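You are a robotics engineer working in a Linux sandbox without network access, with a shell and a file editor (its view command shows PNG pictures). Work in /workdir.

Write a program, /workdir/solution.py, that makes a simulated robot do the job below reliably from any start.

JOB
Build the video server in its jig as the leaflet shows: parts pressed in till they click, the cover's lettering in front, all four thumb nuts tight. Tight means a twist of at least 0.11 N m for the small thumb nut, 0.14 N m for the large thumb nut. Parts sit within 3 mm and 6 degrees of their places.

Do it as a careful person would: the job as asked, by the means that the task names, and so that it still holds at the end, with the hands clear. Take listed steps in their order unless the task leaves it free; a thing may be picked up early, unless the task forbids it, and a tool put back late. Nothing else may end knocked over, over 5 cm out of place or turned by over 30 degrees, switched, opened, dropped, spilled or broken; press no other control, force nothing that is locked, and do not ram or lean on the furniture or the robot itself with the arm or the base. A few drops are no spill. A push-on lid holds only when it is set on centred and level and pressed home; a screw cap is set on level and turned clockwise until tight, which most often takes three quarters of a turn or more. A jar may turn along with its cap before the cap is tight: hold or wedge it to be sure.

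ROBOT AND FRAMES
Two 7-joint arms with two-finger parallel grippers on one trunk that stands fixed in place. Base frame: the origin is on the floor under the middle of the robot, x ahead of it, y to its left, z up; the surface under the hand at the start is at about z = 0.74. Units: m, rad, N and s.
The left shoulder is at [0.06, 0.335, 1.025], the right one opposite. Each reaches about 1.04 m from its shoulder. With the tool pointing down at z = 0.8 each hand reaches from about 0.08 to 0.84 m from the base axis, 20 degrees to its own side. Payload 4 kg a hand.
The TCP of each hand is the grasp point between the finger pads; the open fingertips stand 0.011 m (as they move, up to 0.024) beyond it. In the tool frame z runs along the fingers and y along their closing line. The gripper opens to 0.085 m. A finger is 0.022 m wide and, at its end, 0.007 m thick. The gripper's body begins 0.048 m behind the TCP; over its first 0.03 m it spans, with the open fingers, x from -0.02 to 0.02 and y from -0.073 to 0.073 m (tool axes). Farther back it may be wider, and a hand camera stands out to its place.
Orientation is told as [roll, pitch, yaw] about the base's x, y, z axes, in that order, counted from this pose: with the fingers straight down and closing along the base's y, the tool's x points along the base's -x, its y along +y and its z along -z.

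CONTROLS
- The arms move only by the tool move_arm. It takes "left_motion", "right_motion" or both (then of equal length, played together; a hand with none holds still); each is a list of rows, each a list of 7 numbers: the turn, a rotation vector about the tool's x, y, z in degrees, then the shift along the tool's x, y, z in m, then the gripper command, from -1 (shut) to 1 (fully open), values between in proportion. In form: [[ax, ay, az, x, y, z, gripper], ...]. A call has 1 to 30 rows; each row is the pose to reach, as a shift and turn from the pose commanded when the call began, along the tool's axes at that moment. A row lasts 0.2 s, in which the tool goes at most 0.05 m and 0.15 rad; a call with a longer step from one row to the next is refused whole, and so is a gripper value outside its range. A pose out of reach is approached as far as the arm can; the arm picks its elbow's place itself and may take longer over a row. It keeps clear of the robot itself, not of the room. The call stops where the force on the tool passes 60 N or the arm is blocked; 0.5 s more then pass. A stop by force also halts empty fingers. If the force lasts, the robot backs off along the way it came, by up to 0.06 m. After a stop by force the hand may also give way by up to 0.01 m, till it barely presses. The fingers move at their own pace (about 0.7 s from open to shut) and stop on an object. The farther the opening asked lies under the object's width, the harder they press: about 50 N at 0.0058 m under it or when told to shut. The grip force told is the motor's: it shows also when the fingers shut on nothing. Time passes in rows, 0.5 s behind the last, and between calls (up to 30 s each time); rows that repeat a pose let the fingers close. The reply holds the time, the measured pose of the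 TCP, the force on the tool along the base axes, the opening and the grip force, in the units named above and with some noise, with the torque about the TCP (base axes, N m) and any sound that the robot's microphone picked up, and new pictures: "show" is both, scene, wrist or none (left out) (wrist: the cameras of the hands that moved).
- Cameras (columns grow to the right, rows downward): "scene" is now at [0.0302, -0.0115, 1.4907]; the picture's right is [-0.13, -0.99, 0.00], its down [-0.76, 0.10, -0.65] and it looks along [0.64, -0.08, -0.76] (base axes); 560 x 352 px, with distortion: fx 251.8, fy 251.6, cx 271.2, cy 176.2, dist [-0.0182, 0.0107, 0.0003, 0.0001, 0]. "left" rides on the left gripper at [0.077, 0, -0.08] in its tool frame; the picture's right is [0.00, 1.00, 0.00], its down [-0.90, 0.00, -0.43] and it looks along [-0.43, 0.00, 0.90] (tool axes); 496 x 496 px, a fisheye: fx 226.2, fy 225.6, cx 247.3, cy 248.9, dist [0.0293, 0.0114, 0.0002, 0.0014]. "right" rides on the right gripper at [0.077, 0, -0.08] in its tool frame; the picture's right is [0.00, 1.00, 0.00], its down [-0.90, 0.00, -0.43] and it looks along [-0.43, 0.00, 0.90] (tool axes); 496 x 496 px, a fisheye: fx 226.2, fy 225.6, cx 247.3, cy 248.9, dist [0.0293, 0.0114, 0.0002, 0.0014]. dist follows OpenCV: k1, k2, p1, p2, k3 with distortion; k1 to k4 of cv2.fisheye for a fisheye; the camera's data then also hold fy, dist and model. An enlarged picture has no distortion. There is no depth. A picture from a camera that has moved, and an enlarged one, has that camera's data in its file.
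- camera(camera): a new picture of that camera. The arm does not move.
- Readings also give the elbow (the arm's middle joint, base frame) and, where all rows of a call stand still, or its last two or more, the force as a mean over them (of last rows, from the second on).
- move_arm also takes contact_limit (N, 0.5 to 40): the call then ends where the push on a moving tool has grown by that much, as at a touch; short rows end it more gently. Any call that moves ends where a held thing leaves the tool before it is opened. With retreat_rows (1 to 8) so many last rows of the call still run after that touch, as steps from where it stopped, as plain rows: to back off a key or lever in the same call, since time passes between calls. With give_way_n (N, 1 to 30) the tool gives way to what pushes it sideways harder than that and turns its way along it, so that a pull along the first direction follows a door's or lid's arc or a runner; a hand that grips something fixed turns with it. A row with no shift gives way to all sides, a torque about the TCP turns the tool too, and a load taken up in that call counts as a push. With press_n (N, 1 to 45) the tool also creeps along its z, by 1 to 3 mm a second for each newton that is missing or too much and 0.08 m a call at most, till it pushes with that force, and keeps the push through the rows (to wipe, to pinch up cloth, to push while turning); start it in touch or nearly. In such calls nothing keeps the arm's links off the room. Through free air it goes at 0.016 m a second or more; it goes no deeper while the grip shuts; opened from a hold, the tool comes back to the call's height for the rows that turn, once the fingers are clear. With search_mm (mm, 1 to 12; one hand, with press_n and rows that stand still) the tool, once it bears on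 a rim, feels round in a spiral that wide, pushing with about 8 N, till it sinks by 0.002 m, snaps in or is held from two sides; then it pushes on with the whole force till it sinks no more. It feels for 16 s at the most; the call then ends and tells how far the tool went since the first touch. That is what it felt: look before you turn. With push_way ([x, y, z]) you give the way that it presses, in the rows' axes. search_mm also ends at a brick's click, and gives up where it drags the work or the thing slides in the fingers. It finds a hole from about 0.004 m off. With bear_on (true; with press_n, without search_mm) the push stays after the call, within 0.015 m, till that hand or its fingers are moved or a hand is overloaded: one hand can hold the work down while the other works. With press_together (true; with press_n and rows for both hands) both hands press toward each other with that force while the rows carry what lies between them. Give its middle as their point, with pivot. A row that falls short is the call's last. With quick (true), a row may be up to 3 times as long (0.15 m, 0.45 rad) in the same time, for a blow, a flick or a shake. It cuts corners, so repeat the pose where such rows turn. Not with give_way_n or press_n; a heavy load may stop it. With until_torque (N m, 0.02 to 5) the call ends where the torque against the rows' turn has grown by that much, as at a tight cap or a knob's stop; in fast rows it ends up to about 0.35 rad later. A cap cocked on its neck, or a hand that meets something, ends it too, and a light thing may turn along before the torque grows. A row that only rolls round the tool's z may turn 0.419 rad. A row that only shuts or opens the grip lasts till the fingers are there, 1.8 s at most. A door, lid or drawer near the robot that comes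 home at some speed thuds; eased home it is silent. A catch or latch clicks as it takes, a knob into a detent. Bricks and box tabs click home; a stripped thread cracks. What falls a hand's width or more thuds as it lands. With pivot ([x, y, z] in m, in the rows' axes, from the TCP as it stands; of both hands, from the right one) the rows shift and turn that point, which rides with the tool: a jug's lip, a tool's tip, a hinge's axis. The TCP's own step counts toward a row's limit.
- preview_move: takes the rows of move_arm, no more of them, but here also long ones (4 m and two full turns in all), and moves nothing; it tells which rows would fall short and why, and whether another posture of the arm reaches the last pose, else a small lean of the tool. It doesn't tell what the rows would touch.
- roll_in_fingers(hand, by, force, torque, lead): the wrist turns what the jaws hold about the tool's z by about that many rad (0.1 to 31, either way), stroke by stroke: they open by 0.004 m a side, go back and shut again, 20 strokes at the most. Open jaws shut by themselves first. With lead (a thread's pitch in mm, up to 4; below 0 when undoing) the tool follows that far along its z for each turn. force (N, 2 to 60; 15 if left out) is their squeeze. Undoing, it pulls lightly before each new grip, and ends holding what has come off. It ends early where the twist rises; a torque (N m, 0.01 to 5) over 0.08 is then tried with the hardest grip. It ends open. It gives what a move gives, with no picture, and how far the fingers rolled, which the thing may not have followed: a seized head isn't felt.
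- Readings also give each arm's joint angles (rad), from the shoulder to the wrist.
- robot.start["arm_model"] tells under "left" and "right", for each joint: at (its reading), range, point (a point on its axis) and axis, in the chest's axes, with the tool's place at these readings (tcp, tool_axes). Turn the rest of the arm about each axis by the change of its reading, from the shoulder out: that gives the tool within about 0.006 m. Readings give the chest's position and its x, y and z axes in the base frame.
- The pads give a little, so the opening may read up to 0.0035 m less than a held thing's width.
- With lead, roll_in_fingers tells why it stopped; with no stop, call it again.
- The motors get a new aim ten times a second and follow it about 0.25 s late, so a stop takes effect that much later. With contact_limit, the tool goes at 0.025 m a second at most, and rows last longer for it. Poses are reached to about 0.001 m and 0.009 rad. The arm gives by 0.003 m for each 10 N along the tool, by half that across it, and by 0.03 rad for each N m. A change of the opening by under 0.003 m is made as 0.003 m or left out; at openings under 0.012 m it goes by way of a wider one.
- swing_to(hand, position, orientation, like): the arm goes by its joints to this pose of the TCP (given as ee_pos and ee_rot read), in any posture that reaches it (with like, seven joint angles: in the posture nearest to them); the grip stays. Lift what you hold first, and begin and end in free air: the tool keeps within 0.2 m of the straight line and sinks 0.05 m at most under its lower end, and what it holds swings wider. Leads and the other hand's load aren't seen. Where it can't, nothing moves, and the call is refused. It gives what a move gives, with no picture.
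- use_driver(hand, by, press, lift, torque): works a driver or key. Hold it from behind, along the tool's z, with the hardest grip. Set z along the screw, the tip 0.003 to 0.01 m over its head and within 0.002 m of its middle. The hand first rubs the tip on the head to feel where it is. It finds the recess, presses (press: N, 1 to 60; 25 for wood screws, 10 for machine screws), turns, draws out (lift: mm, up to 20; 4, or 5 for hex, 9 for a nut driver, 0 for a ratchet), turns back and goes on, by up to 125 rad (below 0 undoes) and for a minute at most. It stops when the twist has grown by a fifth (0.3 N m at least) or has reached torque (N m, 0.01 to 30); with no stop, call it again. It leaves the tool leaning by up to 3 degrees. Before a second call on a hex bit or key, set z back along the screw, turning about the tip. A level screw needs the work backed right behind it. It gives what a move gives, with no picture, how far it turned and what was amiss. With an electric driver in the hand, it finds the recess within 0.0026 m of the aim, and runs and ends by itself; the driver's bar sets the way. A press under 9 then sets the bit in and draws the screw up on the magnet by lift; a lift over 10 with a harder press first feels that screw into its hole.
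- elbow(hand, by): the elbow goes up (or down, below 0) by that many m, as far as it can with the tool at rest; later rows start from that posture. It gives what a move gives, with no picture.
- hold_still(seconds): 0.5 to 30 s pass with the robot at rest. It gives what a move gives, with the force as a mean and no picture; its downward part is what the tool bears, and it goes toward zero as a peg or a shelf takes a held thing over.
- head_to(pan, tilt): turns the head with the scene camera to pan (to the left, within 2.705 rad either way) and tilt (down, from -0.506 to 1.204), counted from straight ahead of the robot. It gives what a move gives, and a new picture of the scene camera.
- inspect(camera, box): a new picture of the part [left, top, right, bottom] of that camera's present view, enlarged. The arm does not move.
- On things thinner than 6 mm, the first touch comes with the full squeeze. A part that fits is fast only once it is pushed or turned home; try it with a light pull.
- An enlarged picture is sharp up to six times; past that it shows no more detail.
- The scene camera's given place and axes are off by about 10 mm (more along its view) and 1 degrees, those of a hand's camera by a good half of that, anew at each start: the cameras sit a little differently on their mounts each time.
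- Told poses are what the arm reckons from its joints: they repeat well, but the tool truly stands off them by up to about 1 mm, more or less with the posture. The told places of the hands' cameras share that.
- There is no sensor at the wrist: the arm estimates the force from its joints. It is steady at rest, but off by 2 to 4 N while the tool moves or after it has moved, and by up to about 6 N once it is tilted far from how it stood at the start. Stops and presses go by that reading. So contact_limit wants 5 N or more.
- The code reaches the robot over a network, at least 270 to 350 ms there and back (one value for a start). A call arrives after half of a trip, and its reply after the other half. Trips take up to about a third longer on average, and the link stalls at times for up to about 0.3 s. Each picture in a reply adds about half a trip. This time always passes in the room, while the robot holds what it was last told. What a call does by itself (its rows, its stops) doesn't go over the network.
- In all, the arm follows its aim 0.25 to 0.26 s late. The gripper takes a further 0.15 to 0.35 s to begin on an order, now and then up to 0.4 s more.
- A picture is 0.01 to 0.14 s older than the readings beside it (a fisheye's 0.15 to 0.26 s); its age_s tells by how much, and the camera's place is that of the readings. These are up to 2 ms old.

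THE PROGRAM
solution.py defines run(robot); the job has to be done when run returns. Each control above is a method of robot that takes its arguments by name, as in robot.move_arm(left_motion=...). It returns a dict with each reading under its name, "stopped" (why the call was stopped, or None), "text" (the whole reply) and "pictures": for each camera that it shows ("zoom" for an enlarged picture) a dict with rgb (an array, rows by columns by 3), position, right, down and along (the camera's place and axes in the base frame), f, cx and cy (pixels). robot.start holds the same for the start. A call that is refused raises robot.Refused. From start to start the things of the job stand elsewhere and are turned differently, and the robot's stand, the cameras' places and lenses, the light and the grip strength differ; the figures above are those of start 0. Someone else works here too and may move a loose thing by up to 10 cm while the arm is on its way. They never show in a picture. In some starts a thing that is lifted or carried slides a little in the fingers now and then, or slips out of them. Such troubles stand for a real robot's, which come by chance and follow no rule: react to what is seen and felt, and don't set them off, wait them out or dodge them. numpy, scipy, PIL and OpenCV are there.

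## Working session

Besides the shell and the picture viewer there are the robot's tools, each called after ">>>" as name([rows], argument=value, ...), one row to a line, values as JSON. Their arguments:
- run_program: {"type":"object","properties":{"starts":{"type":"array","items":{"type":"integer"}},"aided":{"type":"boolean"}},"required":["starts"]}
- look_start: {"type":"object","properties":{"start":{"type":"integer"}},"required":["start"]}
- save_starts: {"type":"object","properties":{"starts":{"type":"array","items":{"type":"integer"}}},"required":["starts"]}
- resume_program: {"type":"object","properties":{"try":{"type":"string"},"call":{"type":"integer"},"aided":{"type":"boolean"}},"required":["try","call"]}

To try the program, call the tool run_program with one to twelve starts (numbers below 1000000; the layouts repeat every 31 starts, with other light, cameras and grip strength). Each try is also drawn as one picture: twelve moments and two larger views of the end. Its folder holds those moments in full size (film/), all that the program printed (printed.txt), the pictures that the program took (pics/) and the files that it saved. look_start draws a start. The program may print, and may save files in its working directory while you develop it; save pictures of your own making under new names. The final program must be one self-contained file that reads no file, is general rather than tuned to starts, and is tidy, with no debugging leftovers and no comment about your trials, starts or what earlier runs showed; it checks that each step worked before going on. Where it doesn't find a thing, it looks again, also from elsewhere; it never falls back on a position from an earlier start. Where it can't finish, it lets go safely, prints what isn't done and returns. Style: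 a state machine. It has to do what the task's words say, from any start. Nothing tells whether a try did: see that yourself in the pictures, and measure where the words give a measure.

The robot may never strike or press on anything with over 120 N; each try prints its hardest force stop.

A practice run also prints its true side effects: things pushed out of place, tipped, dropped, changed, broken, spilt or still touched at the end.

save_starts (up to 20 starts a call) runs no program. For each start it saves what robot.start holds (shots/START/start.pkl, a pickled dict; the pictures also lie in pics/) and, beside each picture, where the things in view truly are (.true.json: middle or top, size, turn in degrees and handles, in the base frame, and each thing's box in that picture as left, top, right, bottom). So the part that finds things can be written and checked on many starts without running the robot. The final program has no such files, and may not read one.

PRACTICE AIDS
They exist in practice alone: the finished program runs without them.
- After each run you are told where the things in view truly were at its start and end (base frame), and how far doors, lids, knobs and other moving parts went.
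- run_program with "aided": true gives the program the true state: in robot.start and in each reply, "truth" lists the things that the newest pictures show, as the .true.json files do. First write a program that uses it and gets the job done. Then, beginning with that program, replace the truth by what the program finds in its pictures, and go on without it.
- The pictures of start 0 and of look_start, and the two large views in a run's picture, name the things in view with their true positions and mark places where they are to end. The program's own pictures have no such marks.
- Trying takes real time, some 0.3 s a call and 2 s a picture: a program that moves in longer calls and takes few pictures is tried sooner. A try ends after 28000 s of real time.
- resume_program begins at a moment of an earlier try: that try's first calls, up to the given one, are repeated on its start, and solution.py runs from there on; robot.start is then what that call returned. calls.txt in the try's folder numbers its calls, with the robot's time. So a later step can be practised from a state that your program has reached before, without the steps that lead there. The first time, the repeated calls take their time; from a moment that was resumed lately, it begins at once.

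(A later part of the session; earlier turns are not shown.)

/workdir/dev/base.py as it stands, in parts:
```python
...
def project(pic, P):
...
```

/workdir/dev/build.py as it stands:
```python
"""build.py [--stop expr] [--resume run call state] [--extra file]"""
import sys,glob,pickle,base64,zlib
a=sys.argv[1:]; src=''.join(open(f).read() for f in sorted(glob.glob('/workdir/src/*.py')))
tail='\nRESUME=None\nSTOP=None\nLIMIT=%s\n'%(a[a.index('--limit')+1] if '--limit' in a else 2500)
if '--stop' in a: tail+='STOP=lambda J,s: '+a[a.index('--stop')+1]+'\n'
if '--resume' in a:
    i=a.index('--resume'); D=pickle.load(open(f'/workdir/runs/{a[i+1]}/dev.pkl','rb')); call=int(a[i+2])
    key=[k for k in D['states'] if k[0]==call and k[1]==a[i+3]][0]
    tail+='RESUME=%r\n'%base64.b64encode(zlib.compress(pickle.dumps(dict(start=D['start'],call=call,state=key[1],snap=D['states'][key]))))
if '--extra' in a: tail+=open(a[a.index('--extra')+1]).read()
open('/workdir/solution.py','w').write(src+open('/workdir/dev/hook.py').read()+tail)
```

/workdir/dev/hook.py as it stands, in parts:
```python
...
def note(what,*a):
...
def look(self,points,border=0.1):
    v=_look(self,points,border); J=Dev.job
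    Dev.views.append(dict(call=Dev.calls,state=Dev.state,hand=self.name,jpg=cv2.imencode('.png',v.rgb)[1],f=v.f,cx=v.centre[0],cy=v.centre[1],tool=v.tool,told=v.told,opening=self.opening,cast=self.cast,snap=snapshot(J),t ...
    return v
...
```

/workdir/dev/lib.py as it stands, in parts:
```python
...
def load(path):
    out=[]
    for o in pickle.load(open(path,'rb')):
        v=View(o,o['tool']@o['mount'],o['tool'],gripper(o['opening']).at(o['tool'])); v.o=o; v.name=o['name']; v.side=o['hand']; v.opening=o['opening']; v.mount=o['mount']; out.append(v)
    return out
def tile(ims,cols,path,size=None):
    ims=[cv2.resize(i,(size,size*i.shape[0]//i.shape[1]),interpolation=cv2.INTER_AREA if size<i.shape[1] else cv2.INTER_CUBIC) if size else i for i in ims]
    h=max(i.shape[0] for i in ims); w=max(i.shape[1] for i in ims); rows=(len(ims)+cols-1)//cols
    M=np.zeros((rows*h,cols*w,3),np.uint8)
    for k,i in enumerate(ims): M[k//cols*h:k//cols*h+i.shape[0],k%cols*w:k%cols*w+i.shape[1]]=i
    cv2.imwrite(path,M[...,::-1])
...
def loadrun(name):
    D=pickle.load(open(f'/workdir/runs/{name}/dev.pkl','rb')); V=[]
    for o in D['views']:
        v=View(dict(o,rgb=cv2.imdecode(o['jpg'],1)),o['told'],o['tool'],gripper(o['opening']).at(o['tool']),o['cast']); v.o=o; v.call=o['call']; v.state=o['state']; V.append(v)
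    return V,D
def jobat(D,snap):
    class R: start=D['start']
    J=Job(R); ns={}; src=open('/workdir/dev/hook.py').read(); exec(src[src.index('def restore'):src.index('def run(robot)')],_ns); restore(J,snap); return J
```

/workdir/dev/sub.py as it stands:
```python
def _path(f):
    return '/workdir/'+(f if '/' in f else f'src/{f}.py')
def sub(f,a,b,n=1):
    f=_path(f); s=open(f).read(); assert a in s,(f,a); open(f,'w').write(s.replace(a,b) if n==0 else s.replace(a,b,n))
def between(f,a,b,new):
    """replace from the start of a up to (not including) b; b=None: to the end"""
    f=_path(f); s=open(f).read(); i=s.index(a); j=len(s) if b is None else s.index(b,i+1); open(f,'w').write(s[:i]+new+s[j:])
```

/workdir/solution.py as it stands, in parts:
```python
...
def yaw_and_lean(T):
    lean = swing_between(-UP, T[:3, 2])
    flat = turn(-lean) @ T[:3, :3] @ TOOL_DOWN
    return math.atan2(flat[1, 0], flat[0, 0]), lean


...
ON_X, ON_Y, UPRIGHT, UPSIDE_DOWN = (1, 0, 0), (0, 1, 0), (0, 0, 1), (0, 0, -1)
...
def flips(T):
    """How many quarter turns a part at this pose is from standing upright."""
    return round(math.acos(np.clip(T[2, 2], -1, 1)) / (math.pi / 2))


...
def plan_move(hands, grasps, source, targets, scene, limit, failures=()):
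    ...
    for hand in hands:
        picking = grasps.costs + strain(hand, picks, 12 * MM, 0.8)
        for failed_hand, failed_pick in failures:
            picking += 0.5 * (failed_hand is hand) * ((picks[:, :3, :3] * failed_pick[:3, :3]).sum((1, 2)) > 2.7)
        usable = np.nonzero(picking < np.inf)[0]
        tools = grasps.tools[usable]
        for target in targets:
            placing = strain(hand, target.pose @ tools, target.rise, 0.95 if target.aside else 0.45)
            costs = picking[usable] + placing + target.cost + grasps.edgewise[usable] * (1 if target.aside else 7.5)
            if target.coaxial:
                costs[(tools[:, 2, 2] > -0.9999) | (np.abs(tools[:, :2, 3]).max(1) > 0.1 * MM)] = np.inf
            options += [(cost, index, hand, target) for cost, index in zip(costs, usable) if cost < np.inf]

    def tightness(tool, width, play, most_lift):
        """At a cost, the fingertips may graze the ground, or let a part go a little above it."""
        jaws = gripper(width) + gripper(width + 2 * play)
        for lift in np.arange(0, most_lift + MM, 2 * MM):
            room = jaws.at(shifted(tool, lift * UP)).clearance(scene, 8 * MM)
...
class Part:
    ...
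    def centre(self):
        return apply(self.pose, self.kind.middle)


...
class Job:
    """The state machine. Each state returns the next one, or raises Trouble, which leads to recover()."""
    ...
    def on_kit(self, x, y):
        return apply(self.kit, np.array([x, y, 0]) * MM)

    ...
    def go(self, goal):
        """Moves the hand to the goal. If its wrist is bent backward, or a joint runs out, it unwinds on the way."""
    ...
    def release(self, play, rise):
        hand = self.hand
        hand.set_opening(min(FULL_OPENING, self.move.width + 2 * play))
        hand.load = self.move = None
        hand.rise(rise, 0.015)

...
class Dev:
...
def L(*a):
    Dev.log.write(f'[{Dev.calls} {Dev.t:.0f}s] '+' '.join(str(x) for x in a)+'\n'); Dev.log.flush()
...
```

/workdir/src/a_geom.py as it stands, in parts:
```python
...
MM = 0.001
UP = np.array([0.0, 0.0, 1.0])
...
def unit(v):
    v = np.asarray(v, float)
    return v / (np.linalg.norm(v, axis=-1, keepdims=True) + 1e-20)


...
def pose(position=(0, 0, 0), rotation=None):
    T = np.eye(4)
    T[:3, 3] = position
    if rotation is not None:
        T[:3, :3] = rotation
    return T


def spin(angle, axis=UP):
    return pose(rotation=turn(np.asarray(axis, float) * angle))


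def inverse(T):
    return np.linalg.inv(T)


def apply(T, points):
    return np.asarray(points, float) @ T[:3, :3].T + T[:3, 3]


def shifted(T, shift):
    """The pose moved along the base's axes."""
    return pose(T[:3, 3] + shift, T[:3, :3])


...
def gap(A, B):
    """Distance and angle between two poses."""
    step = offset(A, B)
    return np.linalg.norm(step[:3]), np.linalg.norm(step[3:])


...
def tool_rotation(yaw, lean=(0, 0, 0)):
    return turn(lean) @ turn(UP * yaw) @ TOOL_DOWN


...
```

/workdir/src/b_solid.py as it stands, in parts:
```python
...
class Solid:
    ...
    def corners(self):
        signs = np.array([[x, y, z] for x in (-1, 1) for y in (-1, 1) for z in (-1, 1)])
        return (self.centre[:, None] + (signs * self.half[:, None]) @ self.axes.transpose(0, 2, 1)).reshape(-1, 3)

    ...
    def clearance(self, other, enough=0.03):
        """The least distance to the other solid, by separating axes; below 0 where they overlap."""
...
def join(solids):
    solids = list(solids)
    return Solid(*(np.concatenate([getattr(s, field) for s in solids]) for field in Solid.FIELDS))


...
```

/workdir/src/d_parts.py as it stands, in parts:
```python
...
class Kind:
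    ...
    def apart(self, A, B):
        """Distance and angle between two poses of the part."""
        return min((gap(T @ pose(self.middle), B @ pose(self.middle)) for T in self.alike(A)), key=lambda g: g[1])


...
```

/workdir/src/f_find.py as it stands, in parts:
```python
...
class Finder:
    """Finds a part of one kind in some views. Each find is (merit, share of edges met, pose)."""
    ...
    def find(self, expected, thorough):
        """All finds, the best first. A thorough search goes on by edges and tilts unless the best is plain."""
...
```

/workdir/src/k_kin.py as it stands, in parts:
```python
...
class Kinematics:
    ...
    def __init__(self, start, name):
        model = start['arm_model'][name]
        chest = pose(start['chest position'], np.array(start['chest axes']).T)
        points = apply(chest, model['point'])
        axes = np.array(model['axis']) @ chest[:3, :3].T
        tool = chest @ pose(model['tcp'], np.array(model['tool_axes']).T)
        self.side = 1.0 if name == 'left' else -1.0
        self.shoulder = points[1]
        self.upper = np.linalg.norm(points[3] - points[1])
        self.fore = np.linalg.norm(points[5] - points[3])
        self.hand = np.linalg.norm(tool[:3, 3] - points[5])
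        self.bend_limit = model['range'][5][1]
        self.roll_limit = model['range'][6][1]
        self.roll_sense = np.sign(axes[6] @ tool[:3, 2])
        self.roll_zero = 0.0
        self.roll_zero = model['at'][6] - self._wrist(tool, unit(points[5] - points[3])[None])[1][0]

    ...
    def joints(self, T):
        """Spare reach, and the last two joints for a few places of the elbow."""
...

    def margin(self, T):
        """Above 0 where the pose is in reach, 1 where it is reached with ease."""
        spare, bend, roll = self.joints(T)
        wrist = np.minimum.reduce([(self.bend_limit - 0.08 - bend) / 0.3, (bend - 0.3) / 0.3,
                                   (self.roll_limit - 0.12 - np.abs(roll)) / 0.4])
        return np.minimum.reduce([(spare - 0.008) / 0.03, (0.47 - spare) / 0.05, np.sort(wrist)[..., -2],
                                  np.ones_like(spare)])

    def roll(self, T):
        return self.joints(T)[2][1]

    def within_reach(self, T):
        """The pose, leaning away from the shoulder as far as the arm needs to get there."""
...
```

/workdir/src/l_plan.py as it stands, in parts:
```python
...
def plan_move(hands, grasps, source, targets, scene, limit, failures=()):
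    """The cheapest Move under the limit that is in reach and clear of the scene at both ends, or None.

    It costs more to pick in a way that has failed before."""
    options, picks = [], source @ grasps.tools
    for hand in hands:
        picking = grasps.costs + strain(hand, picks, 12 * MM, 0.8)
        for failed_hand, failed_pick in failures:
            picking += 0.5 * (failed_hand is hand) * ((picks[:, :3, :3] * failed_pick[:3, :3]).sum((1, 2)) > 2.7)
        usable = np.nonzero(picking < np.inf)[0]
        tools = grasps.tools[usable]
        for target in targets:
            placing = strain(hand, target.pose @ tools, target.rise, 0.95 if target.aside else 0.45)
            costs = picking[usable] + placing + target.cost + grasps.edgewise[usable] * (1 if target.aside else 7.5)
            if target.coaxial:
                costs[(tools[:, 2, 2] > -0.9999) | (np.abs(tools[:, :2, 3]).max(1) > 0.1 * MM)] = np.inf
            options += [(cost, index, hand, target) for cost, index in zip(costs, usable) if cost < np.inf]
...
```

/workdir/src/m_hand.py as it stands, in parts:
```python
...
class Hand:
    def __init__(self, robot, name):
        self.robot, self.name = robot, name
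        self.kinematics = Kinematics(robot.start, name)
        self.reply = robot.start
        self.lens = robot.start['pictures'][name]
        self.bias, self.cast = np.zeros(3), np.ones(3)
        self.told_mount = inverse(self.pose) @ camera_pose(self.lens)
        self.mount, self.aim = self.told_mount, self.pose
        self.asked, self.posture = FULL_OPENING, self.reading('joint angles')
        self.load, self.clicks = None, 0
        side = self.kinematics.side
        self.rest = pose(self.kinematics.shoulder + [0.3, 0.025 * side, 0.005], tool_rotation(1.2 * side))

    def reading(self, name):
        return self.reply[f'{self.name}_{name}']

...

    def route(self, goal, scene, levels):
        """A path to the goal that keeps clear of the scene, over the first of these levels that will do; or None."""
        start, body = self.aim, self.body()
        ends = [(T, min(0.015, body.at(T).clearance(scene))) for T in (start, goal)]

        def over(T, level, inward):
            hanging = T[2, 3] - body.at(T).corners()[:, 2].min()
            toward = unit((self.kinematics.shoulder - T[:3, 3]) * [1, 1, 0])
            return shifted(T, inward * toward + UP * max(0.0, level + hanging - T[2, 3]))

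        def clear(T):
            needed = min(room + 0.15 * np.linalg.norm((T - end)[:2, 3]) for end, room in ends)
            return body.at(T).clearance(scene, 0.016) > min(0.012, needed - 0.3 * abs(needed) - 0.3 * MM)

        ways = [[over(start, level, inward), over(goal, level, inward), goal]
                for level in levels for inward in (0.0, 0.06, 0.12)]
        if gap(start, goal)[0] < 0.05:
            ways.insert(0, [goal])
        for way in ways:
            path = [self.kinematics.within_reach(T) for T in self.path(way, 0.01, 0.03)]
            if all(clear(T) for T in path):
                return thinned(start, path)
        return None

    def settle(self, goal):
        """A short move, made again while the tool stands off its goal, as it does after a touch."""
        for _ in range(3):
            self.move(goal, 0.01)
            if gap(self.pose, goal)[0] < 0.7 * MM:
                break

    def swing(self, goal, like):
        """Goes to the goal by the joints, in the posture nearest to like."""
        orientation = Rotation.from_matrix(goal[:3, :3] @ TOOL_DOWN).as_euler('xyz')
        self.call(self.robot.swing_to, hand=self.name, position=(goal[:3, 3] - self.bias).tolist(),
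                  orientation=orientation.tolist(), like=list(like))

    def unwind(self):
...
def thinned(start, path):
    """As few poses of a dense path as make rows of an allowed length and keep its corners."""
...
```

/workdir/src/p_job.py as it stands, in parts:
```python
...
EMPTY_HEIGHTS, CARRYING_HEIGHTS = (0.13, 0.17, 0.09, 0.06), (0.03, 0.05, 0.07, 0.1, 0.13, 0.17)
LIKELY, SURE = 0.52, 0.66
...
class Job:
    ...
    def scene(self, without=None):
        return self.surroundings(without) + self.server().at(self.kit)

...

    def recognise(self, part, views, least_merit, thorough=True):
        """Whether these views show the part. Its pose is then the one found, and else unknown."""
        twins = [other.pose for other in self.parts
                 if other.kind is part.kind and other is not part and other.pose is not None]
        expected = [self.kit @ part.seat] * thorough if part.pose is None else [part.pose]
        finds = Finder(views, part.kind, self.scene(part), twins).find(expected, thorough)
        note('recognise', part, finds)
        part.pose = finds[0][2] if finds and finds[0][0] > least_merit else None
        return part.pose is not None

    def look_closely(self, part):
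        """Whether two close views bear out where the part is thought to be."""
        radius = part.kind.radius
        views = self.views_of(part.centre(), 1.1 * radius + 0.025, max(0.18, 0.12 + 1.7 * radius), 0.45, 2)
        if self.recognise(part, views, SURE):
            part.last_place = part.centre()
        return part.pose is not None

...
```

```bash
cd /workdir; export OMP_NUM_THREADS=1 OPENBLAS_NUM_THREADS=1
cat > dev/t.py <<'EOF'
exec(open('/workdir/dev/lib.py').read())
D=pickle.load(open('/workdir/runs/031_start19/dev.pkl','rb')); S=D['start']
def fk(name,q):
    m=S['arm_model'][name]; T=pose(S['chest position'],np.array(S['chest axes']).T); P=[]
    for p,a,at,x in zip(m['point'],m['axis'],m['at'],q):
        P.append(apply(T,p)); T=T@pose(p)@spin(x-at,a)@pose(-np.array(p))
    return P[3],P[5],apply(T,m['tcp'])
for q in ([1.182, 0.934, 0.194, 1.079, 0.583, 0.949, -1.386],[0.99, 0.965, -0.267, 1.052, 0.995, 1.114, 1.459],[1.616, 0.904, 0.047, 1.435, 0.918, 1.386, -2.311],[1.426, 0.934, -0.323, 1.363, 1.129, 1.63, 0.7]):
    print(*fk('left',q))
J=jobat(D,[s for k,s in D['states'].items() if k[1]=='survey'][0])
for h in J.hands: print(h.name,h.rest[:3,3],*fk(h.name,h.posture),h.kinematics.hand,h.kinematics.upper,h.kinematics.fore,h.kinematics.roll_limit,h.kinematics.bend_limit)
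print(*fk('right',[0.382, 0.716, 0.117, 2.529, -0.089, -0.789, -0.154]))
# wrists in ordinary runs
for r in ('031_start19','031_start10','031_start4','028_start8'):
    D=pickle.load(open(f'/workdir/runs/{r}/dev.pkl','rb')); out=[]
    for v in D['views']:
        s=1 if v['hand']=='left' else -1; w=v['tool'][:3,3]-J.hands[0].kinematics.hand*v['tool'][:3,2]
        out.append((round(float(np.hypot(max(w[0]-0.36,0),s*w[1]+0.36)),3),v['state']))
    print(r,sorted(out)[:4])
EOF
python dev/t.py
```

```text
[0.1935 0.0182 1.274 ] [ 0.3439 -0.2247  1.1425] [ 0.536  -0.2047  0.9008]
[0.2538 0.0445 1.2658] [ 0.3405 -0.23    1.1393] [ 0.5343 -0.209   0.899 ]
[ 0.0503 -0.0009  1.2848] [ 0.0483 -0.227   1.0663] [ 0.2975 -0.1436  0.9026]
[ 0.1142 -0.0029  1.2766] [ 0.0439 -0.2398  1.0822] [ 0.2959 -0.1533  0.9246]
right [ 0.3588 -0.3605  1.0298] [ 0.0628 -0.3409  1.4456] [ 0.3581 -0.3617  1.3396] [ 0.3581 -0.361   1.0301] 0.3095000807754336 0.42086674850836103 0.314437497763864 3.05433 2.04204
left [0.3598 0.3602 1.0298] [0.0643 0.3376 1.4455] [0.3595 0.3604 1.3394] [0.3599 0.3605 1.0299] 0.3095005492725335 0.4207514468186651 0.3144547185208071 3.05433 2.04204
[ 0.3188 -0.2321  1.3418] [ 0.2938 -0.2579  1.0294] [ 0.4922 -0.2373  0.7927]
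031_start19 [(0.299, 'grip'), (0.32, 'locate'), (0.352, 'check'), (0.353, 'align')]
031_start10 [(0.13, 'align'), (0.254, 'grip'), (0.263, 'recover'), (0.344, 'grip')]
031_start4 [(0.299, 'grip'), (0.316, 'tune_cameras'), (0.321, 'check'), (0.322, 'tune_cameras')]
028_start8 [(0.132, 'align'), (0.311, 'locate'), (0.353, 'check'), (0.354, 'align')]
```

```bash
cd /workdir; export OMP_NUM_THREADS=1 OPENBLAS_NUM_THREADS=1; cat > dev/p.py <<'EOF'
exec(open('/workdir/dev/sub.py').read())
sub('k_kin','''        self.shoulder = points[1]
''','''        self.shoulder = points[1]
        self.rest = pose(self.shoulder + [0.3, 0.025 * self.side, 0.005], tool_rotation(1.2 * self.side))
''')
between('k_kin','    def margin(self, T):','    def roll(self, T):','''    def room(self, T):
        """How far the wrist keeps from the other arm at its rest."""
        x, y, _ = np.moveaxis(T[..., :3, 3] - self.hand * T[..., :3, 2], -1, 0)
        return np.hypot(np.maximum(x - self.rest[0, 3], 0), y + self.rest[1, 3])

    def margin(self, T):
        """Above 0 where the pose is in reach, 1 where it is reached with ease."""
        spare, bend, roll = self.joints(T)
        wrist = np.minimum.reduce([(self.bend_limit - 0.08 - bend) / 0.3, (bend - 0.3) / 0.3,
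                                   (self.roll_limit - 0.12 - np.abs(roll)) / 0.4])
        return np.minimum.reduce([(spare - 0.008) / 0.03, (0.46 - spare) / 0.05, (self.room(T) - 0.16) / 0.05,
                                  np.sort(wrist)[..., -2], np.ones_like(spare)])

    def cramped(self, T):
        """Whether the wrist comes too near its own shoulder or the other arm."""
        return self.joints(T)[0] > 0.48 or self.room(T) < 0.14

''')
sub('m_hand','''        side = self.kinematics.side
        self.rest = pose(self.kinematics.shoulder + [0.3, 0.025 * side, 0.005], tool_rotation(1.2 * side))
''','''        self.rest = self.kinematics.rest
''')
between('m_hand','    def route(self, goal, scene, levels):','    def settle(','''    def route(self, goal, scene, levels):
        """A path to the goal that keeps clear of the scene, over the first of these levels that will do; or None.

        A load is carried at the first level for as much of the way as may be."""
        start, body = self.aim, self.body()
        ends = [(T, min(0.015, body.at(T).clearance(scene))) for T in (start, goal)]
        strict = not self.kinematics.cramped(start)

        def over(T, level, inward=0.0):
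            hanging = T[2, 3] - body.at(T).corners()[:, 2].min()
            toward = unit((self.kinematics.shoulder - T[:3, 3]) * [1, 1, 0])
            return shifted(T, inward * toward + UP * max(0.0, level + hanging - T[2, 3]))

        def clear(T):
            needed = min(room + 0.15 * np.linalg.norm((T - end)[:2, 3]) for end, room in ends)
            return (body.at(T).clearance(scene, 0.016) > min(0.012, needed - 0.3 * abs(needed) - 0.3 * MM)
                    and not (strict and self.kinematics.cramped(T)))

        def ways():
            if gap(start, goal)[0] < 0.05:
                yield [goal]
            low = over(start, levels[0])
            across = self.path([low, shifted(goal, (low - goal)[2, 3] * UP)], 0.01)[len(self.path([low], 0.01)):]
            for level in levels:
                for share in (0.8, 0.6, 0.4, 0.2) if self.load and level > levels[0] else ():
                    bend = over(across[int(share * len(across))], levels[0])
                    yield [low, bend, over(bend, level), over(goal, level), goal]
                for inward in (0.0, 0.06, 0.12, -0.06):
                    yield [over(start, level, inward), over(goal, level, inward), goal]

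        for way in ways():
            path = [self.kinematics.within_reach(T) for T in self.path(way, 0.01, 0.03)]
            if all(clear(T) for T in path):
                return thinned(start, path)
        return None

''')
sub('l_plan','picking += 0.5 * (failed_hand is hand)','picking += (failed_hand is hand)')
between('p_job','    def recognise(self','    def look_closely(','''    def recognise(self, part, views, least_merit, thorough=True):
        """Whether these views show the part. Its pose is then the one found, and else unknown.

        Less merit will do for a find at the very place where the part was thought to be."""
        twins = [other.pose for other in self.parts
                 if other.kind is part.kind and other is not part and other.pose is not None]
        expected = [self.kit @ part.seat] * thorough if part.pose is None else [part.pose]
        finds = Finder(views, part.kind, self.scene(part), twins).find(expected, thorough)
        note('recognise', part, finds)
        if finds and part.pose is not None and part.kind.apart(finds[0][2], part.pose)[0] < 3 * MM:
            least_merit = LIKELY
        part.pose = finds[0][2] if finds and finds[0][0] > least_merit else None
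        return part.pose is not None

''')
sub('dev/hook.py',"cv2.imencode('.png',v.rgb)[1]","cv2.imencode('.jpg',v.rgb,[cv2.IMWRITE_JPEG_QUALITY,96,cv2.IMWRITE_JPEG_SAMPLING_FACTOR,cv2.IMWRITE_JPEG_SAMPLING_FACTOR_444])[1]")
EOF
python dev/p.py; cat dev/replan.py; python -c "
import cv2,pickle,numpy as np
D=pickle.load(open('runs/031_start1/dev.pkl','rb')); im=cv2.imdecode(D['views'][30]['jpg'],1)
print(len(D['views'][30]['jpg']),len(cv2.imencode('.jpg',im,[cv2.IMWRITE_JPEG_QUALITY,96,cv2.IMWRITE_JPEG_SAMPLING_FACTOR,cv2.IMWRITE_JPEG_SAMPLING_FACTOR_444])[1]), len(pickle.dumps(D['states'])))"
timeout 500 python dev/replan.py card,power,memory 031_start10 028_start8 031_start1 031_start4 2>&1 | cut -c1-170 | head -40
```

```text
exec(open('/workdir/dev/lib.py').read())
COST=[0]
def note(w,*a):
    if w=='cost': COST[0]=a[0]
pat=sys.argv[1]; G=functools.lru_cache(None)(Grasps)
for name in sys.argv[2:]:
    D=pickle.load(open(f'/workdir/runs/{name}/dev.pkl','rb'))
    for key,s in D['states'].items():
        if key[1]!='plan' or (name[:3]=='030' and key[0]>1950): continue
        J=jobat(D,s); J.grasps=G; p=J.part
        if not any(w in p.kind.name for w in pat.split(',')): continue
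        J.kit=pose(J.kit[:3,3],Rotation.from_matrix(J.kit[:3,:3]).as_matrix()); p.setbacks=0; t0=time.time()
        try: J.plan(); m=J.move; print(name,key[0],p.kind.name,'flips',flips(p.pose),m.hand.name,'w',round(m.width*1000),'aside' if m.target.aside else 'SEAT',flips(m.target.pose),np.round((inverse(J.kit)@m.target.pose)[:3,3]*1000),'tilts',[round(float(np.degrees(np.arccos(-(T@m.tool)[2,2].clip(-1,1))))) for T in (p.pose,m.target.pose)],'cost',round(COST[0],1),'t',round(time.time()-t0))
        except Trouble as e: print(name,key[0],p.kind.name,'NONE',round(time.time()-t0))
294794 67950 916423
031_start10 207 power block flips 0 left w 20 SEAT 0 [ 8. 76. 12.] tilts [7, 7] cost 1.6 t 1
031_start10 233 network card flips 1 right w 44 aside 0 [-30. 300.   0.] tilts [30, 60] cost 0.7 t 2
031_start10 255 network card flips 0 left w 10 SEAT 0 [-8. -8. 12.] tilts [0, 0] cost 0.7 t 0
031_start10 284 memory module flips 0 left w 3 SEAT 0 [-42.  21.  12.] tilts [0, 0] cost 3.5 t 1
028_start8 202 power block flips 1 left w 32 aside 0 [-30. 300.  -0.] tilts [30, 60] cost 1.2 t 1
028_start8 226 network card flips 1 left w 44 aside 1 [-40. 283.   5.] tilts [0, 0] cost 0.7 t 7
028_start8 246 network card flips 1 left w 44 aside 0 [-30. 300.  -0.] tilts [22, 68] cost 0.7 t 1
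028_start8 267 network card flips 1 right w 44 aside 0 [-30. 300.  -0.] tilts [23, 68] cost 0.7 t 1
028_start8 289 network card flips 0 left w 10 SEAT 0 [-8. -8. 12.] tilts [0, 0] cost 0.7 t 0
028_start8 316 memory module flips 0 left w 68 aside 0 [-30. 200.  -0.] tilts [0, 0] cost 0.8 t 1
031_start1 210 power block flips 1 left w 32 aside 0 [-30. 300.  -0.] tilts [22, 68] cost 1.2 t 0
031_start1 231 power block flips 0 left w 32 SEAT 0 [ 8. 76. 12.] tilts [0, 0] cost 1.2 t 0
031_start1 259 network card flips 1 left w 44 aside 0 [-30. 300.  -0.] tilts [9, 68] cost 0.7 t 1
031_start1 276 network card flips 0 left w 10 SEAT 0 [-8. -8. 12.] tilts [0, 0] cost 0.7 t 0
031_start1 305 memory module flips 0 left w 68 aside 0 [-30. 200.  -0.] tilts [0, 0] cost 0.8 t 1
031_start1 324 memory module flips 0 right w 3 SEAT 0 [-42.  21.  12.] tilts [0, 0] cost 0.8 t 0
031_start4 233 power block flips 1 right w 32 SEAT 0 [ 8. 76. 12.] tilts [60, 30] cost 4.9 t 0
031_start4 260 network card flips 1 left w 44 aside 1 [-20. 267.   5.] tilts [0, 0] cost 0.7 t 12
031_start4 282 network card flips 1 left w 44 aside 0 [-30. 250.   0.] tilts [22, 68] cost 0.7 t 1
031_start4 301 network card flips 0 right w 10 SEAT 0 [-8. -8. 12.] tilts [0, 0] cost 0.7 t 0
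031_start4 330 memory module flips 0 left w 68 aside 0 [-30. 200.   0.] tilts [0, 0] cost 0.8 t 1
031_start4 349 memory module flips 0 right w 3 SEAT 0 [-42.  21.  12.] tilts [0, 0] cost 0.8 t 0
```

```bash
cd /workdir; export OMP_NUM_THREADS=1 OPENBLAS_NUM_THREADS=1
cat > dev/t.py <<'EOF'
exec(open('/workdir/dev/lib.py').read())
for name in sys.argv[1:]:
    D=pickle.load(open(f'/workdir/runs/{name}/dev.pkl','rb'))
    for key,s in D['states'].items():
        if key[1]!='align': continue
        J=jobat(D,s); p,m=J.part,J.move; h=m.hand
        h.aim=h.kinematics.within_reach(shifted(p.pose@m.tool,12*MM*UP)); h.reply=dict(h.reply); h.reply[h.name+'_width']=m.width
        q=list(h.reading('joint angles')); q[6]=float(h.kinematics.roll(h.aim)); h.reply[h.name+'_joint angles']=q
        goal=h.kinematics.within_reach(shifted(m.target.pose@inverse(m.in_hand),m.target.rise*UP)); t0=time.process_time()
        path=h.route(goal,J.scene(p),J.kit[2,3]+np.array(CARRYING_HEIGHTS))
        print(key[0],p.kind.name[:12],f'{time.process_time()-t0:.1f}s',' '.join(str(int((h.load.at(T).corners()[:,2].min()-J.kit[2,3])*100)) for T in path) if path else None)
EOF
python dev/t.py 031_start10 031_start19 2>&1 | cut -c1-170 | head -40
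```

```text
83 main board 1.1s 6 10 12 12 12 12 12 12 12 12 12 12 12 12 12 12 12 12 12 12 12 12 12 12 12 12 12 9 5 4
108 small thumb  0.2s 3 4 5 5 5 5 5 5 5 5 5 5 4 5 4 4
153 small thumb  0.1s 2 3 3 3 3 3 3 3 3 3 3 3 3 3 4 4 4 4 4
213 power block 0.4s 3 3 3 7 11 13 12 12 12 12 13 9 5 3
240 network card 2.6s None
261 network card 0.1s 2 3 3 3 3 3 3 3 3 3 3 3 3 3 3 3 3 3
290 memory modul 0.0s 2 2 3 3 3 3 3 3 3
318 heat sink 0.2s 3 3 3 7 7 7 6 3
345 cooling fan 0.3s 4 8 9 10 10 10 10 10 10 10 10 9 9 9 9 9 5
369 cooling fan 0.0s 1 1 1 1 1 1 1 1 1 2 2 2 2 2 2
389 cooling fan 0.6s 2 2 2 2 2 2 2 2 3 7 6 6 6 6 6 6 6 6 6 5 5 5 5 5 5 5 5 6 6 6 6 6 6 6 6 7 5
413 disk cage 0.8s 3 6 7 6 6 6 6 6 6 6 6 6 6 6 6 6 6 6 6 6 6 6 6 6 6 6 6 6 6 7 4 2
442 small disk 0.5s 3 4 5 5 5 5 5 5 5 5 5 5 5 5 5 5 5 5 5 5 5 5 5 5 5 5 5 5 5 5 5
479 small disk 1.4s 4 7 9 9 9 9 9 9 9 9 10 10 10 10 10 10 10 10 10 10 10 10 10 10 10 10 10 10 10 9 7 5
506 server cover 0.4s 2 3 3 7 9 10 10 10 11 11 11
531 large thumb  0.1s 2 3 4 4 6 7 8 9 10 11 11 11 11
579 large thumb  0.0s 2 2 5 8 11 11 11 11
83 main board 0.1s 3 5 4 4 4 5 4 4
105 small thumb  0.0s 1 2 2 2 3 3 3 3 3 4 4 4 4 4
149 small thumb  0.0s 2 2 3 3 3 3 3 3 4 4 4 4 4
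210 power block 0.4s 3 3 3 7 11 13 13 13 13 13 13 9 5 3
235 network card 0.0s 2 2 2 2 1 1 1 1 1 2 2 2 2 2
254 network card 0.0s 2 2 3 3 3 3 3 3 3 3 3 3
283 memory modul 0.0s 2 2 2 3 2
303 memory modul 0.0s 2 3 3 3 3 3 3 3 3
332 heat sink 0.2s 2 3 3 3 6 6 6 7 7 3
359 cooling fan 0.4s 4 7 10 9 9 9 9 9 9 9 10 10 7 5
383 disk cage 0.4s 3 3 3 3 7 11 13 13 13 13 9 5 2
407 disk cage 0.4s 3 3 3 7 11 13 13 13 13 9 5 2
432 small disk 0.5s 3 5 5 5 5 5 5 5 5 5 5 5 5 5 5 5 5 5 5 5 5 5 5 5 5 5 5 5 5 5 5
457 small disk 1.4s 4 7 9 9 9 9 9 9 9 9 9 9 9 9 9 9 10 10 10 10 10 10 10 10 10 10 10 10 9 10 7 5
485 server cover 0.4s 2 3 3 7 9 10 10 10 11 11 11
509 large thumb  0.3s 3 5 8 10 10 10 10 10 10 11 11 11 11 11 11 11
560 large thumb  0.0s 2 2 5 8 11 11 11 11
```

```bash
cd /workdir; export OMP_NUM_THREADS=1 OPENBLAS_NUM_THREADS=1; cat > dev/p.py <<'EOF'
exec(open('/workdir/dev/sub.py').read())
sub('l_plan','''            costs = picking[usable] + placing + target.cost + grasps.edgewise[usable] * (1 if target.aside else 7.5)
''','''            costs = picking[usable] + placing + grasps.edgewise[usable] * (1 if target.aside else 7.5)
            costs += target.cost + 0.03 * gap(source, target.pose)[1]
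''')
EOF
python dev/p.py
cat > dev/nuts.py <<'EOF'

MOST_SETBACKS=12; RNG=np.random.default_rng(int(_time.time())%1000)
class X: order=[13,1,12,2,13]; invert=True; steps=0
def choose(self):
    if not X.order: return None
    self.part=self.parts[X.order.pop(0)]; X.invert=True; X.steps=0; self.part.setbacks=0; self.part.failures=[]
    return self.locate
Job.choose=choose
def flipped(part): 
    m=pose(part.kind.middle); return part.pose@m@spin(math.pi,ON_X)@inverse(m)
def true_of(part):
    ts=Dev.truth.get(part.kind.name,[]); return min(ts,key=lambda t:np.linalg.norm(t['centre']-part.centre())) if ts else None
_plan=Job.plan
def plan(self):
    part=self.part; t=true_of(part); X.steps+=1; part.setbacks=min(part.setbacks,5)
    L('# STATE',part.kind.name,'invert' if X.invert else 'real','flips',flips(part.pose),'true tilt',t and t['tilt'])
    if t and abs(flips(part.pose)*90-t['tilt'])>120: L('# WRONG FLIP'); part.pose=flipped(part)
    if X.steps>9: L('# GAVE UP'); return self.choose
    if X.invert and (flips(part.pose)==2 or X.steps>4): X.invert=False
    if X.invert: part.pose=flipped(part)
    return _plan(self)
Job.plan=plan
_align=Job.align
def align(self):
    part,move,hand=self.part,self.move,self.hand
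    if move.target.aside: return _align(self)
    side=np.sign((inverse(self.kit)@part.pose)[1,3])
    at=self.on_kit(RNG.uniform(-70,20),side*RNG.uniform(150,230))+UP*RNG.uniform(0.05,0.12)
    yaw,_=yaw_and_lean(hand.pose); out=unit((at-hand.kinematics.shoulder)*[1,1,0])
    self.go(pose(at,tool_rotation(yaw,np.cross(out,UP)*RNG.uniform(0,0.7))))
    L('# FORCED DROP',part.kind.name,apply(inverse(self.kit),at)*1000)
    self.release(7*MM,20*MM); part.pose,part.last_place=None,np.r_[at[:2],self.kit[2,3]]
    return self.choose
Job.align=align
EOF
python dev/build.py --extra dev/nuts.py --limit 2100; python -c "import ast;ast.parse(open('solution.py').read())"
```

```text
(no output)
```

>>> run_program(starts=[35,50], aided=true)

```text
start 35: the program ran to its end; ended at 1382 s after 515 calls; force stops 0; side effects: none; picture: runs/036_start35/film.png
truly, at the start (base frame, m): main board middle [0.73, -0.09, 0.766], turned -90.0 degrees; server cover middle [0.74, 0.115, 0.804], turned -90.0 degrees; small thumb nut middle [0.597, 0.027, 0.753], turned -109.0 degrees; small thumb nut middle [0.58, 0.08, 0.753], turned -90.0 degrees; heat sink middle [0.699, -0.211, 0.76], turned 119.0 degrees; memory module middle [0.635, 0.06, 0.763], turned -90.0 degrees; network card middle [0.582, 0.124, 0.753], turned -146.0 degrees; power block middle [0.573, 0.229, 0.758], turned 56.0 degrees; cooling fan middle [0.63, -0.427, 0.753], turned -153.0 degrees; disk cage middle [0.73, -0.3, 0.763], turned -90.0 degrees; small disk middle [0.735, -0.38, 0.783], turned -90.0 degrees; small disk middle [0.735, -0.44, 0.783], turned -90.0 degrees; large thumb nut middle [0.6, -0.275, 0.754], turned -90.0 degrees; large thumb nut middle [0.6, -0.325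, 0.754], turned -90.0 degrees; server chassis middle [0.58, -0.12, 0.797], turned -90.0 degrees; server kit board middle [0.655, -0.12, 0.749], turned -90.0 degrees
truly, at the end (base frame, m): main board middle [0.73, -0.09, 0.766], turned -90.0 degrees; server cover middle [0.74, 0.115, 0.804], turned -90.0 degrees; small thumb nut middle [0.611, 0.028, 0.753], turned 0.0 degrees; small thumb nut middle [0.532, 0.074, 0.753], turned -138.0 degrees; heat sink middle [0.699, -0.211, 0.76], turned 119.0 degrees; memory module middle [0.635, 0.06, 0.763], turned -90.0 degrees; network card middle [0.582, 0.124, 0.753], turned -146.0 degrees; power block middle [0.573, 0.229, 0.758], turned 56.0 degrees; cooling fan middle [0.63, -0.427, 0.753], turned -153.0 degrees; disk cage middle [0.73, -0.3, 0.763], turned -90.0 degrees; small disk middle [0.735, -0.38, 0.783], turned -90.0 degrees; small disk middle [0.735, -0.44, 0.783], turned -90.0 degrees; large thumb nut middle [0.55, -0.419, 0.757], turned 130.0 degrees; large thumb nut middle [0.608, -0.309, 0.754], turned -5.0 degrees; server chassis middle [0.58, -0.12, 0.797], turned -90.0 degrees; server kit board middle [0.655, -0.12, 0.749], turned -90.0 degrees
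Trouble: the fingers missed the large thumb nut
Trouble: the fingers missed the large thumb nut
Trouble: the hand did not get through: stopped in row 1 (right hand): the held thing left the tool; the commanded pose is now the measured one
Trouble: there is no way to hold the small thumb nut
Trouble: there is no way to hold the small thumb nut
Trouble: the fingers missed the small thumb nut
Trouble: there is no way to hold the small thumb nut
seated 0 calls 515 pics 119 cpu 650

start 50: the program ran to its end; ended at 1466 s after 585 calls; force stops 0; side effects: none; picture: runs/036_start50/film.png
truly, at the start (base frame, m): main board middle [0.73, -0.04, 0.766], turned -90.0 degrees; server cover middle [0.74, 0.165, 0.804], turned -90.0 degrees; small thumb nut middle [0.58, 0.08, 0.753], turned -90.0 degrees; small thumb nut middle [0.58, 0.13, 0.753], turned -90.0 degrees; heat sink middle [0.78, -0.139, 0.76], turned -103.0 degrees; memory module middle [0.635, 0.11, 0.763], turned -90.0 degrees; network card middle [0.587, 0.285, 0.753], turned 76.0 degrees; power block middle [0.627, 0.25, 0.761], turned -90.0 degrees; cooling fan middle [0.568, -0.351, 0.753], turned -31.0 degrees; disk cage middle [0.73, -0.25, 0.763], turned -90.0 degrees; small disk middle [0.735, -0.33, 0.783], turned -90.0 degrees; small disk middle [0.735, -0.39, 0.783], turned -90.0 degrees; large thumb nut middle [0.617, -0.226, 0.754], turned -152.0 degrees; large thumb nut middle [0.6, -0.275, 0.754], turned -90.0 degrees; server chassis middle [0.58, -0.07, 0.797], turned -90.0 degrees; server kit board middle [0.655, -0.07, 0.749], turned -90.0 degrees
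truly, at the end (base frame, m): main board middle [0.73, -0.04, 0.766], turned -90.0 degrees; server cover middle [0.74, 0.165, 0.804], turned -90.0 degrees; small thumb nut middle [0.539, 0.117, 0.755], turned -142.0 degrees; small thumb nut middle [0.551, 0.133, 0.755], turned -4.0 degrees; heat sink middle [0.78, -0.139, 0.76], turned -103.0 degrees; memory module middle [0.635, 0.11, 0.763], turned -90.0 degrees; network card middle [0.587, 0.285, 0.753], turned 45.0 degrees; power block middle [0.627, 0.25, 0.761], turned -90.0 degrees; cooling fan middle [0.568, -0.351, 0.753], turned -31.0 degrees; disk cage middle [0.73, -0.25, 0.763], turned -90.0 degrees; small disk middle [0.735, -0.33, 0.783], turned -90.0 degrees; small disk middle [0.735, -0.39, 0.783], turned -90.0 degrees; large thumb nut middle [0.58, -0.264, 0.754], turned 149.0 degrees; large thumb nut middle [0.59, -0.284, 0.754], turned 99.0 degrees; teal t-shirt middle [0.671, 0.614, 0.786], its own corners (two of the hem, then the upper outer ends) [[0.714, 0.713, 0.742], [0.695, 0.68, 0.741], [0.631, 0.711, 0.771], [0.645, 0.71, 0.744]], the middle of its top edge [0.649, 0.555, 0.819], 12% lying open
Trouble: the fingers met something on their way to the large thumb nut
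Trouble: the large thumb nut is not where it was
Trouble: the fingers missed the small thumb nut
Trouble: the small thumb nut has moved
Trouble: the small thumb nut is not where it was
Trouble: the fingers met something on their way to the small thumb nut
Trouble: the fingers met something on their way to the small thumb nut
Trouble: the fingers met something on their way to the small thumb nut
Trouble: the fingers met something on their way to the large thumb nut
Trouble: the fingers met something on their way to the large thumb nut
Trouble: the fingers met something on their way to the large thumb nut
seated 0 calls 585 pics 146 cpu 631
```

```bash
cd /workdir; for r in $(ls runs | tail -2); do echo $r; N=60 W=110 dev/lr $r 80 9999 'FORCED|STATE|WRONG|GAVE|TROUB|Error'; done
```

```text
036_start35
[100 254s] # STATE large thumb nut invert flips 1 true tilt 90
[119 292s] # STATE large thumb nut invert flips 0 true tilt 180
[119 292s] # WRONG FLIP
[124 318s] !! TROUBLE the fingers missed the large thumb nut
[135 335s] # STATE large thumb nut real flips 0 true tilt 180
[135 335s] # WRONG FLIP
[140 357s] !! TROUBLE the fingers missed the large thumb nut
[178 448s] # STATE small thumb nut invert flips 0 true tilt 0
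[199 510s] # STATE small thumb nut invert flips 1 true tilt 90
[223 570s] # STATE small thumb nut invert flips 2 true tilt 180
[244 634s] # STATE small thumb nut real flips 1 true tilt 90
[266 688s] # STATE small thumb nut real flips 0 true tilt 0
[273 704s] # FORCED DROP small thumb nut [-57.01 199.32  51.79]
[282 720s] # STATE large thumb nut invert flips 0 true tilt 0
[302 768s] # STATE large thumb nut invert flips 1 true tilt 90
[322 807s] # STATE large thumb nut invert flips 0 true tilt 180
[322 807s] # WRONG FLIP
[341 854s] # STATE large thumb nut real flips 1 true tilt 90
[348 871s] !! TROUBLE the hand did not get through: stopped in row 1 (right hand): the held thing left the too
[386 964s] # STATE small thumb nut invert flips 0 true tilt 0
[386 964s] !! TROUBLE there is no way to hold the small thumb nut
[397 1017s] # STATE small thumb nut invert flips 0 true tilt 0
[397 1017s] !! TROUBLE there is no way to hold the small thumb nut
[408 1070s] # STATE small thumb nut invert flips 0 true tilt 0
[413 1104s] !! TROUBLE the fingers missed the small thumb nut
[428 1143s] # STATE small thumb nut invert flips 0 true tilt 0
[428 1143s] !! TROUBLE there is no way to hold the small thumb nut
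[466 1271s] # STATE large thumb nut invert flips 0 true tilt 180
[466 1271s] # WRONG FLIP
[487 1326s] # STATE large thumb nut real flips 1 true tilt 90
[506 1364s] # STATE large thumb nut real flips 0 true tilt 0
[513 1380s] # FORCED DROP large thumb nut [  12.17 -190.26  107.64]
036_start50
[109 264s] # STATE large thumb nut invert flips 0 true tilt 0
[130 325s] # STATE large thumb nut invert flips 0 true tilt 0
[134 346s] !! TROUBLE the fingers met something on their way to the large thumb nut
[145 364s] # STATE large thumb nut invert flips 0 true tilt 0
[164 408s] !! TROUBLE the large thumb nut is not where it was
[198 492s] # STATE small thumb nut invert flips 0 true tilt 0
[204 529s] !! TROUBLE the fingers missed the small thumb nut
[218 565s] # STATE small thumb nut invert flips 1 true tilt 90
[221 579s] !! TROUBLE the small thumb nut has moved
[236 616s] !! TROUBLE the small thumb nut is not where it was
[253 653s] # STATE small thumb nut invert flips 1 true tilt 90
[273 691s] # STATE small thumb nut invert flips 2 true tilt 180
[296 753s] # STATE small thumb nut real flips 1 true tilt 90
[315 790s] # STATE small thumb nut real flips 0 true tilt 0
[322 804s] # FORCED DROP small thumb nut [-57.1  199.28  51.79]
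[357 874s] # STATE large thumb nut invert flips 0 true tilt 180
[357 874s] # WRONG FLIP
[376 930s] # STATE large thumb nut real flips 0 true tilt 0
[384 956s] # FORCED DROP large thumb nut [  11.99 -190.35  107.64]
[396 986s] # STATE small thumb nut invert flips 0 true tilt 0
[416 1050s] # STATE small thumb nut invert flips 1 true tilt 90
[420 1069s] !! TROUBLE the fingers met something on their way to the small thumb nut
[433 1096s] # STATE small thumb nut invert flips 1 true tilt 90
[438 1116s] !! TROUBLE the fingers met something on their way to the small thumb nut
[450 1138s] # STATE small thumb nut invert flips 1 true tilt 90
[454 1155s] !! TROUBLE the fingers met something on their way to the small thumb nut
[500 1259s] # STATE large thumb nut invert flips 0 true tilt 0
[519 1306s] # STATE large thumb nut invert flips 0 true tilt 180
[519 1306s] # WRONG FLIP
[523 1330s] !! TROUBLE the fingers met something on their way to the large thumb nut
[534 1348s] # STATE large thumb nut real flips 0 true tilt 180
[534 1348s] # WRONG FLIP
[538 1369s] !! TROUBLE the fingers met something on their way to the large thumb nut
[549 1386s] # STATE large thumb nut real flips 0 true tilt 180
[549 1386s] # WRONG FLIP
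[553 1413s] !! TROUBLE the fingers met something on their way to the large thumb nut
```

```bash
cd /workdir; export OMP_NUM_THREADS=1 OPENBLAS_NUM_THREADS=1
cat > dev/t.py <<'EOF'
exec(open('/workdir/dev/lib.py').read())
ims=[]
for name,calls in (('036_start35',(119,100,282,466)),('036_start50',(357,519)),('036_start35',(223,199)),('036_start35',(178,))):
    V,D=loadrun(name)
    for c in calls:
        vs=[v for v in V if v.call<=c][-2:]
        key=[k for k in D['states'] if k[0]==c and k[1]=='plan'][0]; J=jobat(D,D['states'][key]); p=J.part
        for v in vs:
            u=v.project(p.centre()); r=p.kind.radius*1.25*v.f/np.linalg.norm(p.centre()-v.pose[:3,3])
            M=np.float32([[100/r,0,100-u[0]*100/r],[0,100/r,100-u[1]*100/r]]); im=cv2.warpAffine(v.rgb,M,(200,200),flags=cv2.INTER_CUBIC)
            cv2.putText(im,f'{c} r{r:.0f}',(2,12),0,0.4,(255,0,0),1); ims.append(im)
tile(ims,6,'/workdir/v/nuts.png')
EOF
python dev/t.py; N=50 W=175 dev/lr 036_start50 400 456 'plan|pregr|CONTACT|short|off|gripped|TROUB'
```

```text
[401 1025s] # gripped small thumb nut 0.016 0.015 40.9
[408 1037s]     move_arm {'contact_limit': 7} stopped in row 6 (left hand): CONTACT 
[416 1050s] # plan small thumb nut left tool [19.9   0.   22.86] z [-0.87  0.   -0.5 ] y [0. 1. 0.] w 15.0 aside [-30.   200.     0.09] tilts [30, 60]
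[419 1066s] # pregrasp small thumb nut 0.45 [-0.27  0.41  0.09  0.03  0.03 -0.2 ] err [ 0.11 -0.93  0.85] tilt 90/90
[420 1069s]     move_arm {'contact_limit': 8} stopped in row 8 (left hand): CONTACT 
[420 1069s] !! TROUBLE the fingers met something on their way to the small thumb nut
[427 1086s]     off right 8 [ 0.67  0.18 -2.2   0.26 -0.2   0.23] F [-0.1  1.4  2.8] w 0.0323 0.0
[433 1096s] # plan small thumb nut right tool [21.55  0.   20.  ] z [-0.92  0.   -0.38] y [0. 1. 0.] w 15.0 aside [-30.   200.     0.09] tilts [23, 68]
[437 1113s] # pregrasp small thumb nut 0.42 [0.21 1.26 0.   0.   0.   0.3 ] err [ 0.53 -0.2   0.9 ] tilt 90/90
[438 1116s]     move_arm {'contact_limit': 8} stopped in row 7 (right hand): CONTACT 
[438 1116s] !! TROUBLE the fingers met something on their way to the small thumb nut
[439 1118s]     off right 1 [ 0.4   0.1   2.5  -0.34  0.34 -0.03] F [0.32 0.2  2.89] w 0.0237 0.5
[440 1119s]     off right 3 [-0.7  -1.1  -2.1  -0.07  0.28  0.01] F [ 0.1 -0.5  0.7] w 0.0232 0.1
[450 1138s] # plan small thumb nut left tool [17.82  0.   25.46] z [-0.79  0.   -0.61] y [ 0. -1. -0.] w 15.0 aside [-30.   200.     0.09] tilts [38, 52]
[453 1152s] # pregrasp small thumb nut 0.63 [ 1.31 -1.61  0.04  0.05  0.04  0.26] err [ 2.36 -2.39  0.78] tilt 90/90
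[454 1155s]     move_arm {'contact_limit': 8} stopped in row 8 (left hand): CONTACT 
[454 1155s] !! TROUBLE the fingers met something on their way to the small thumb nut
```

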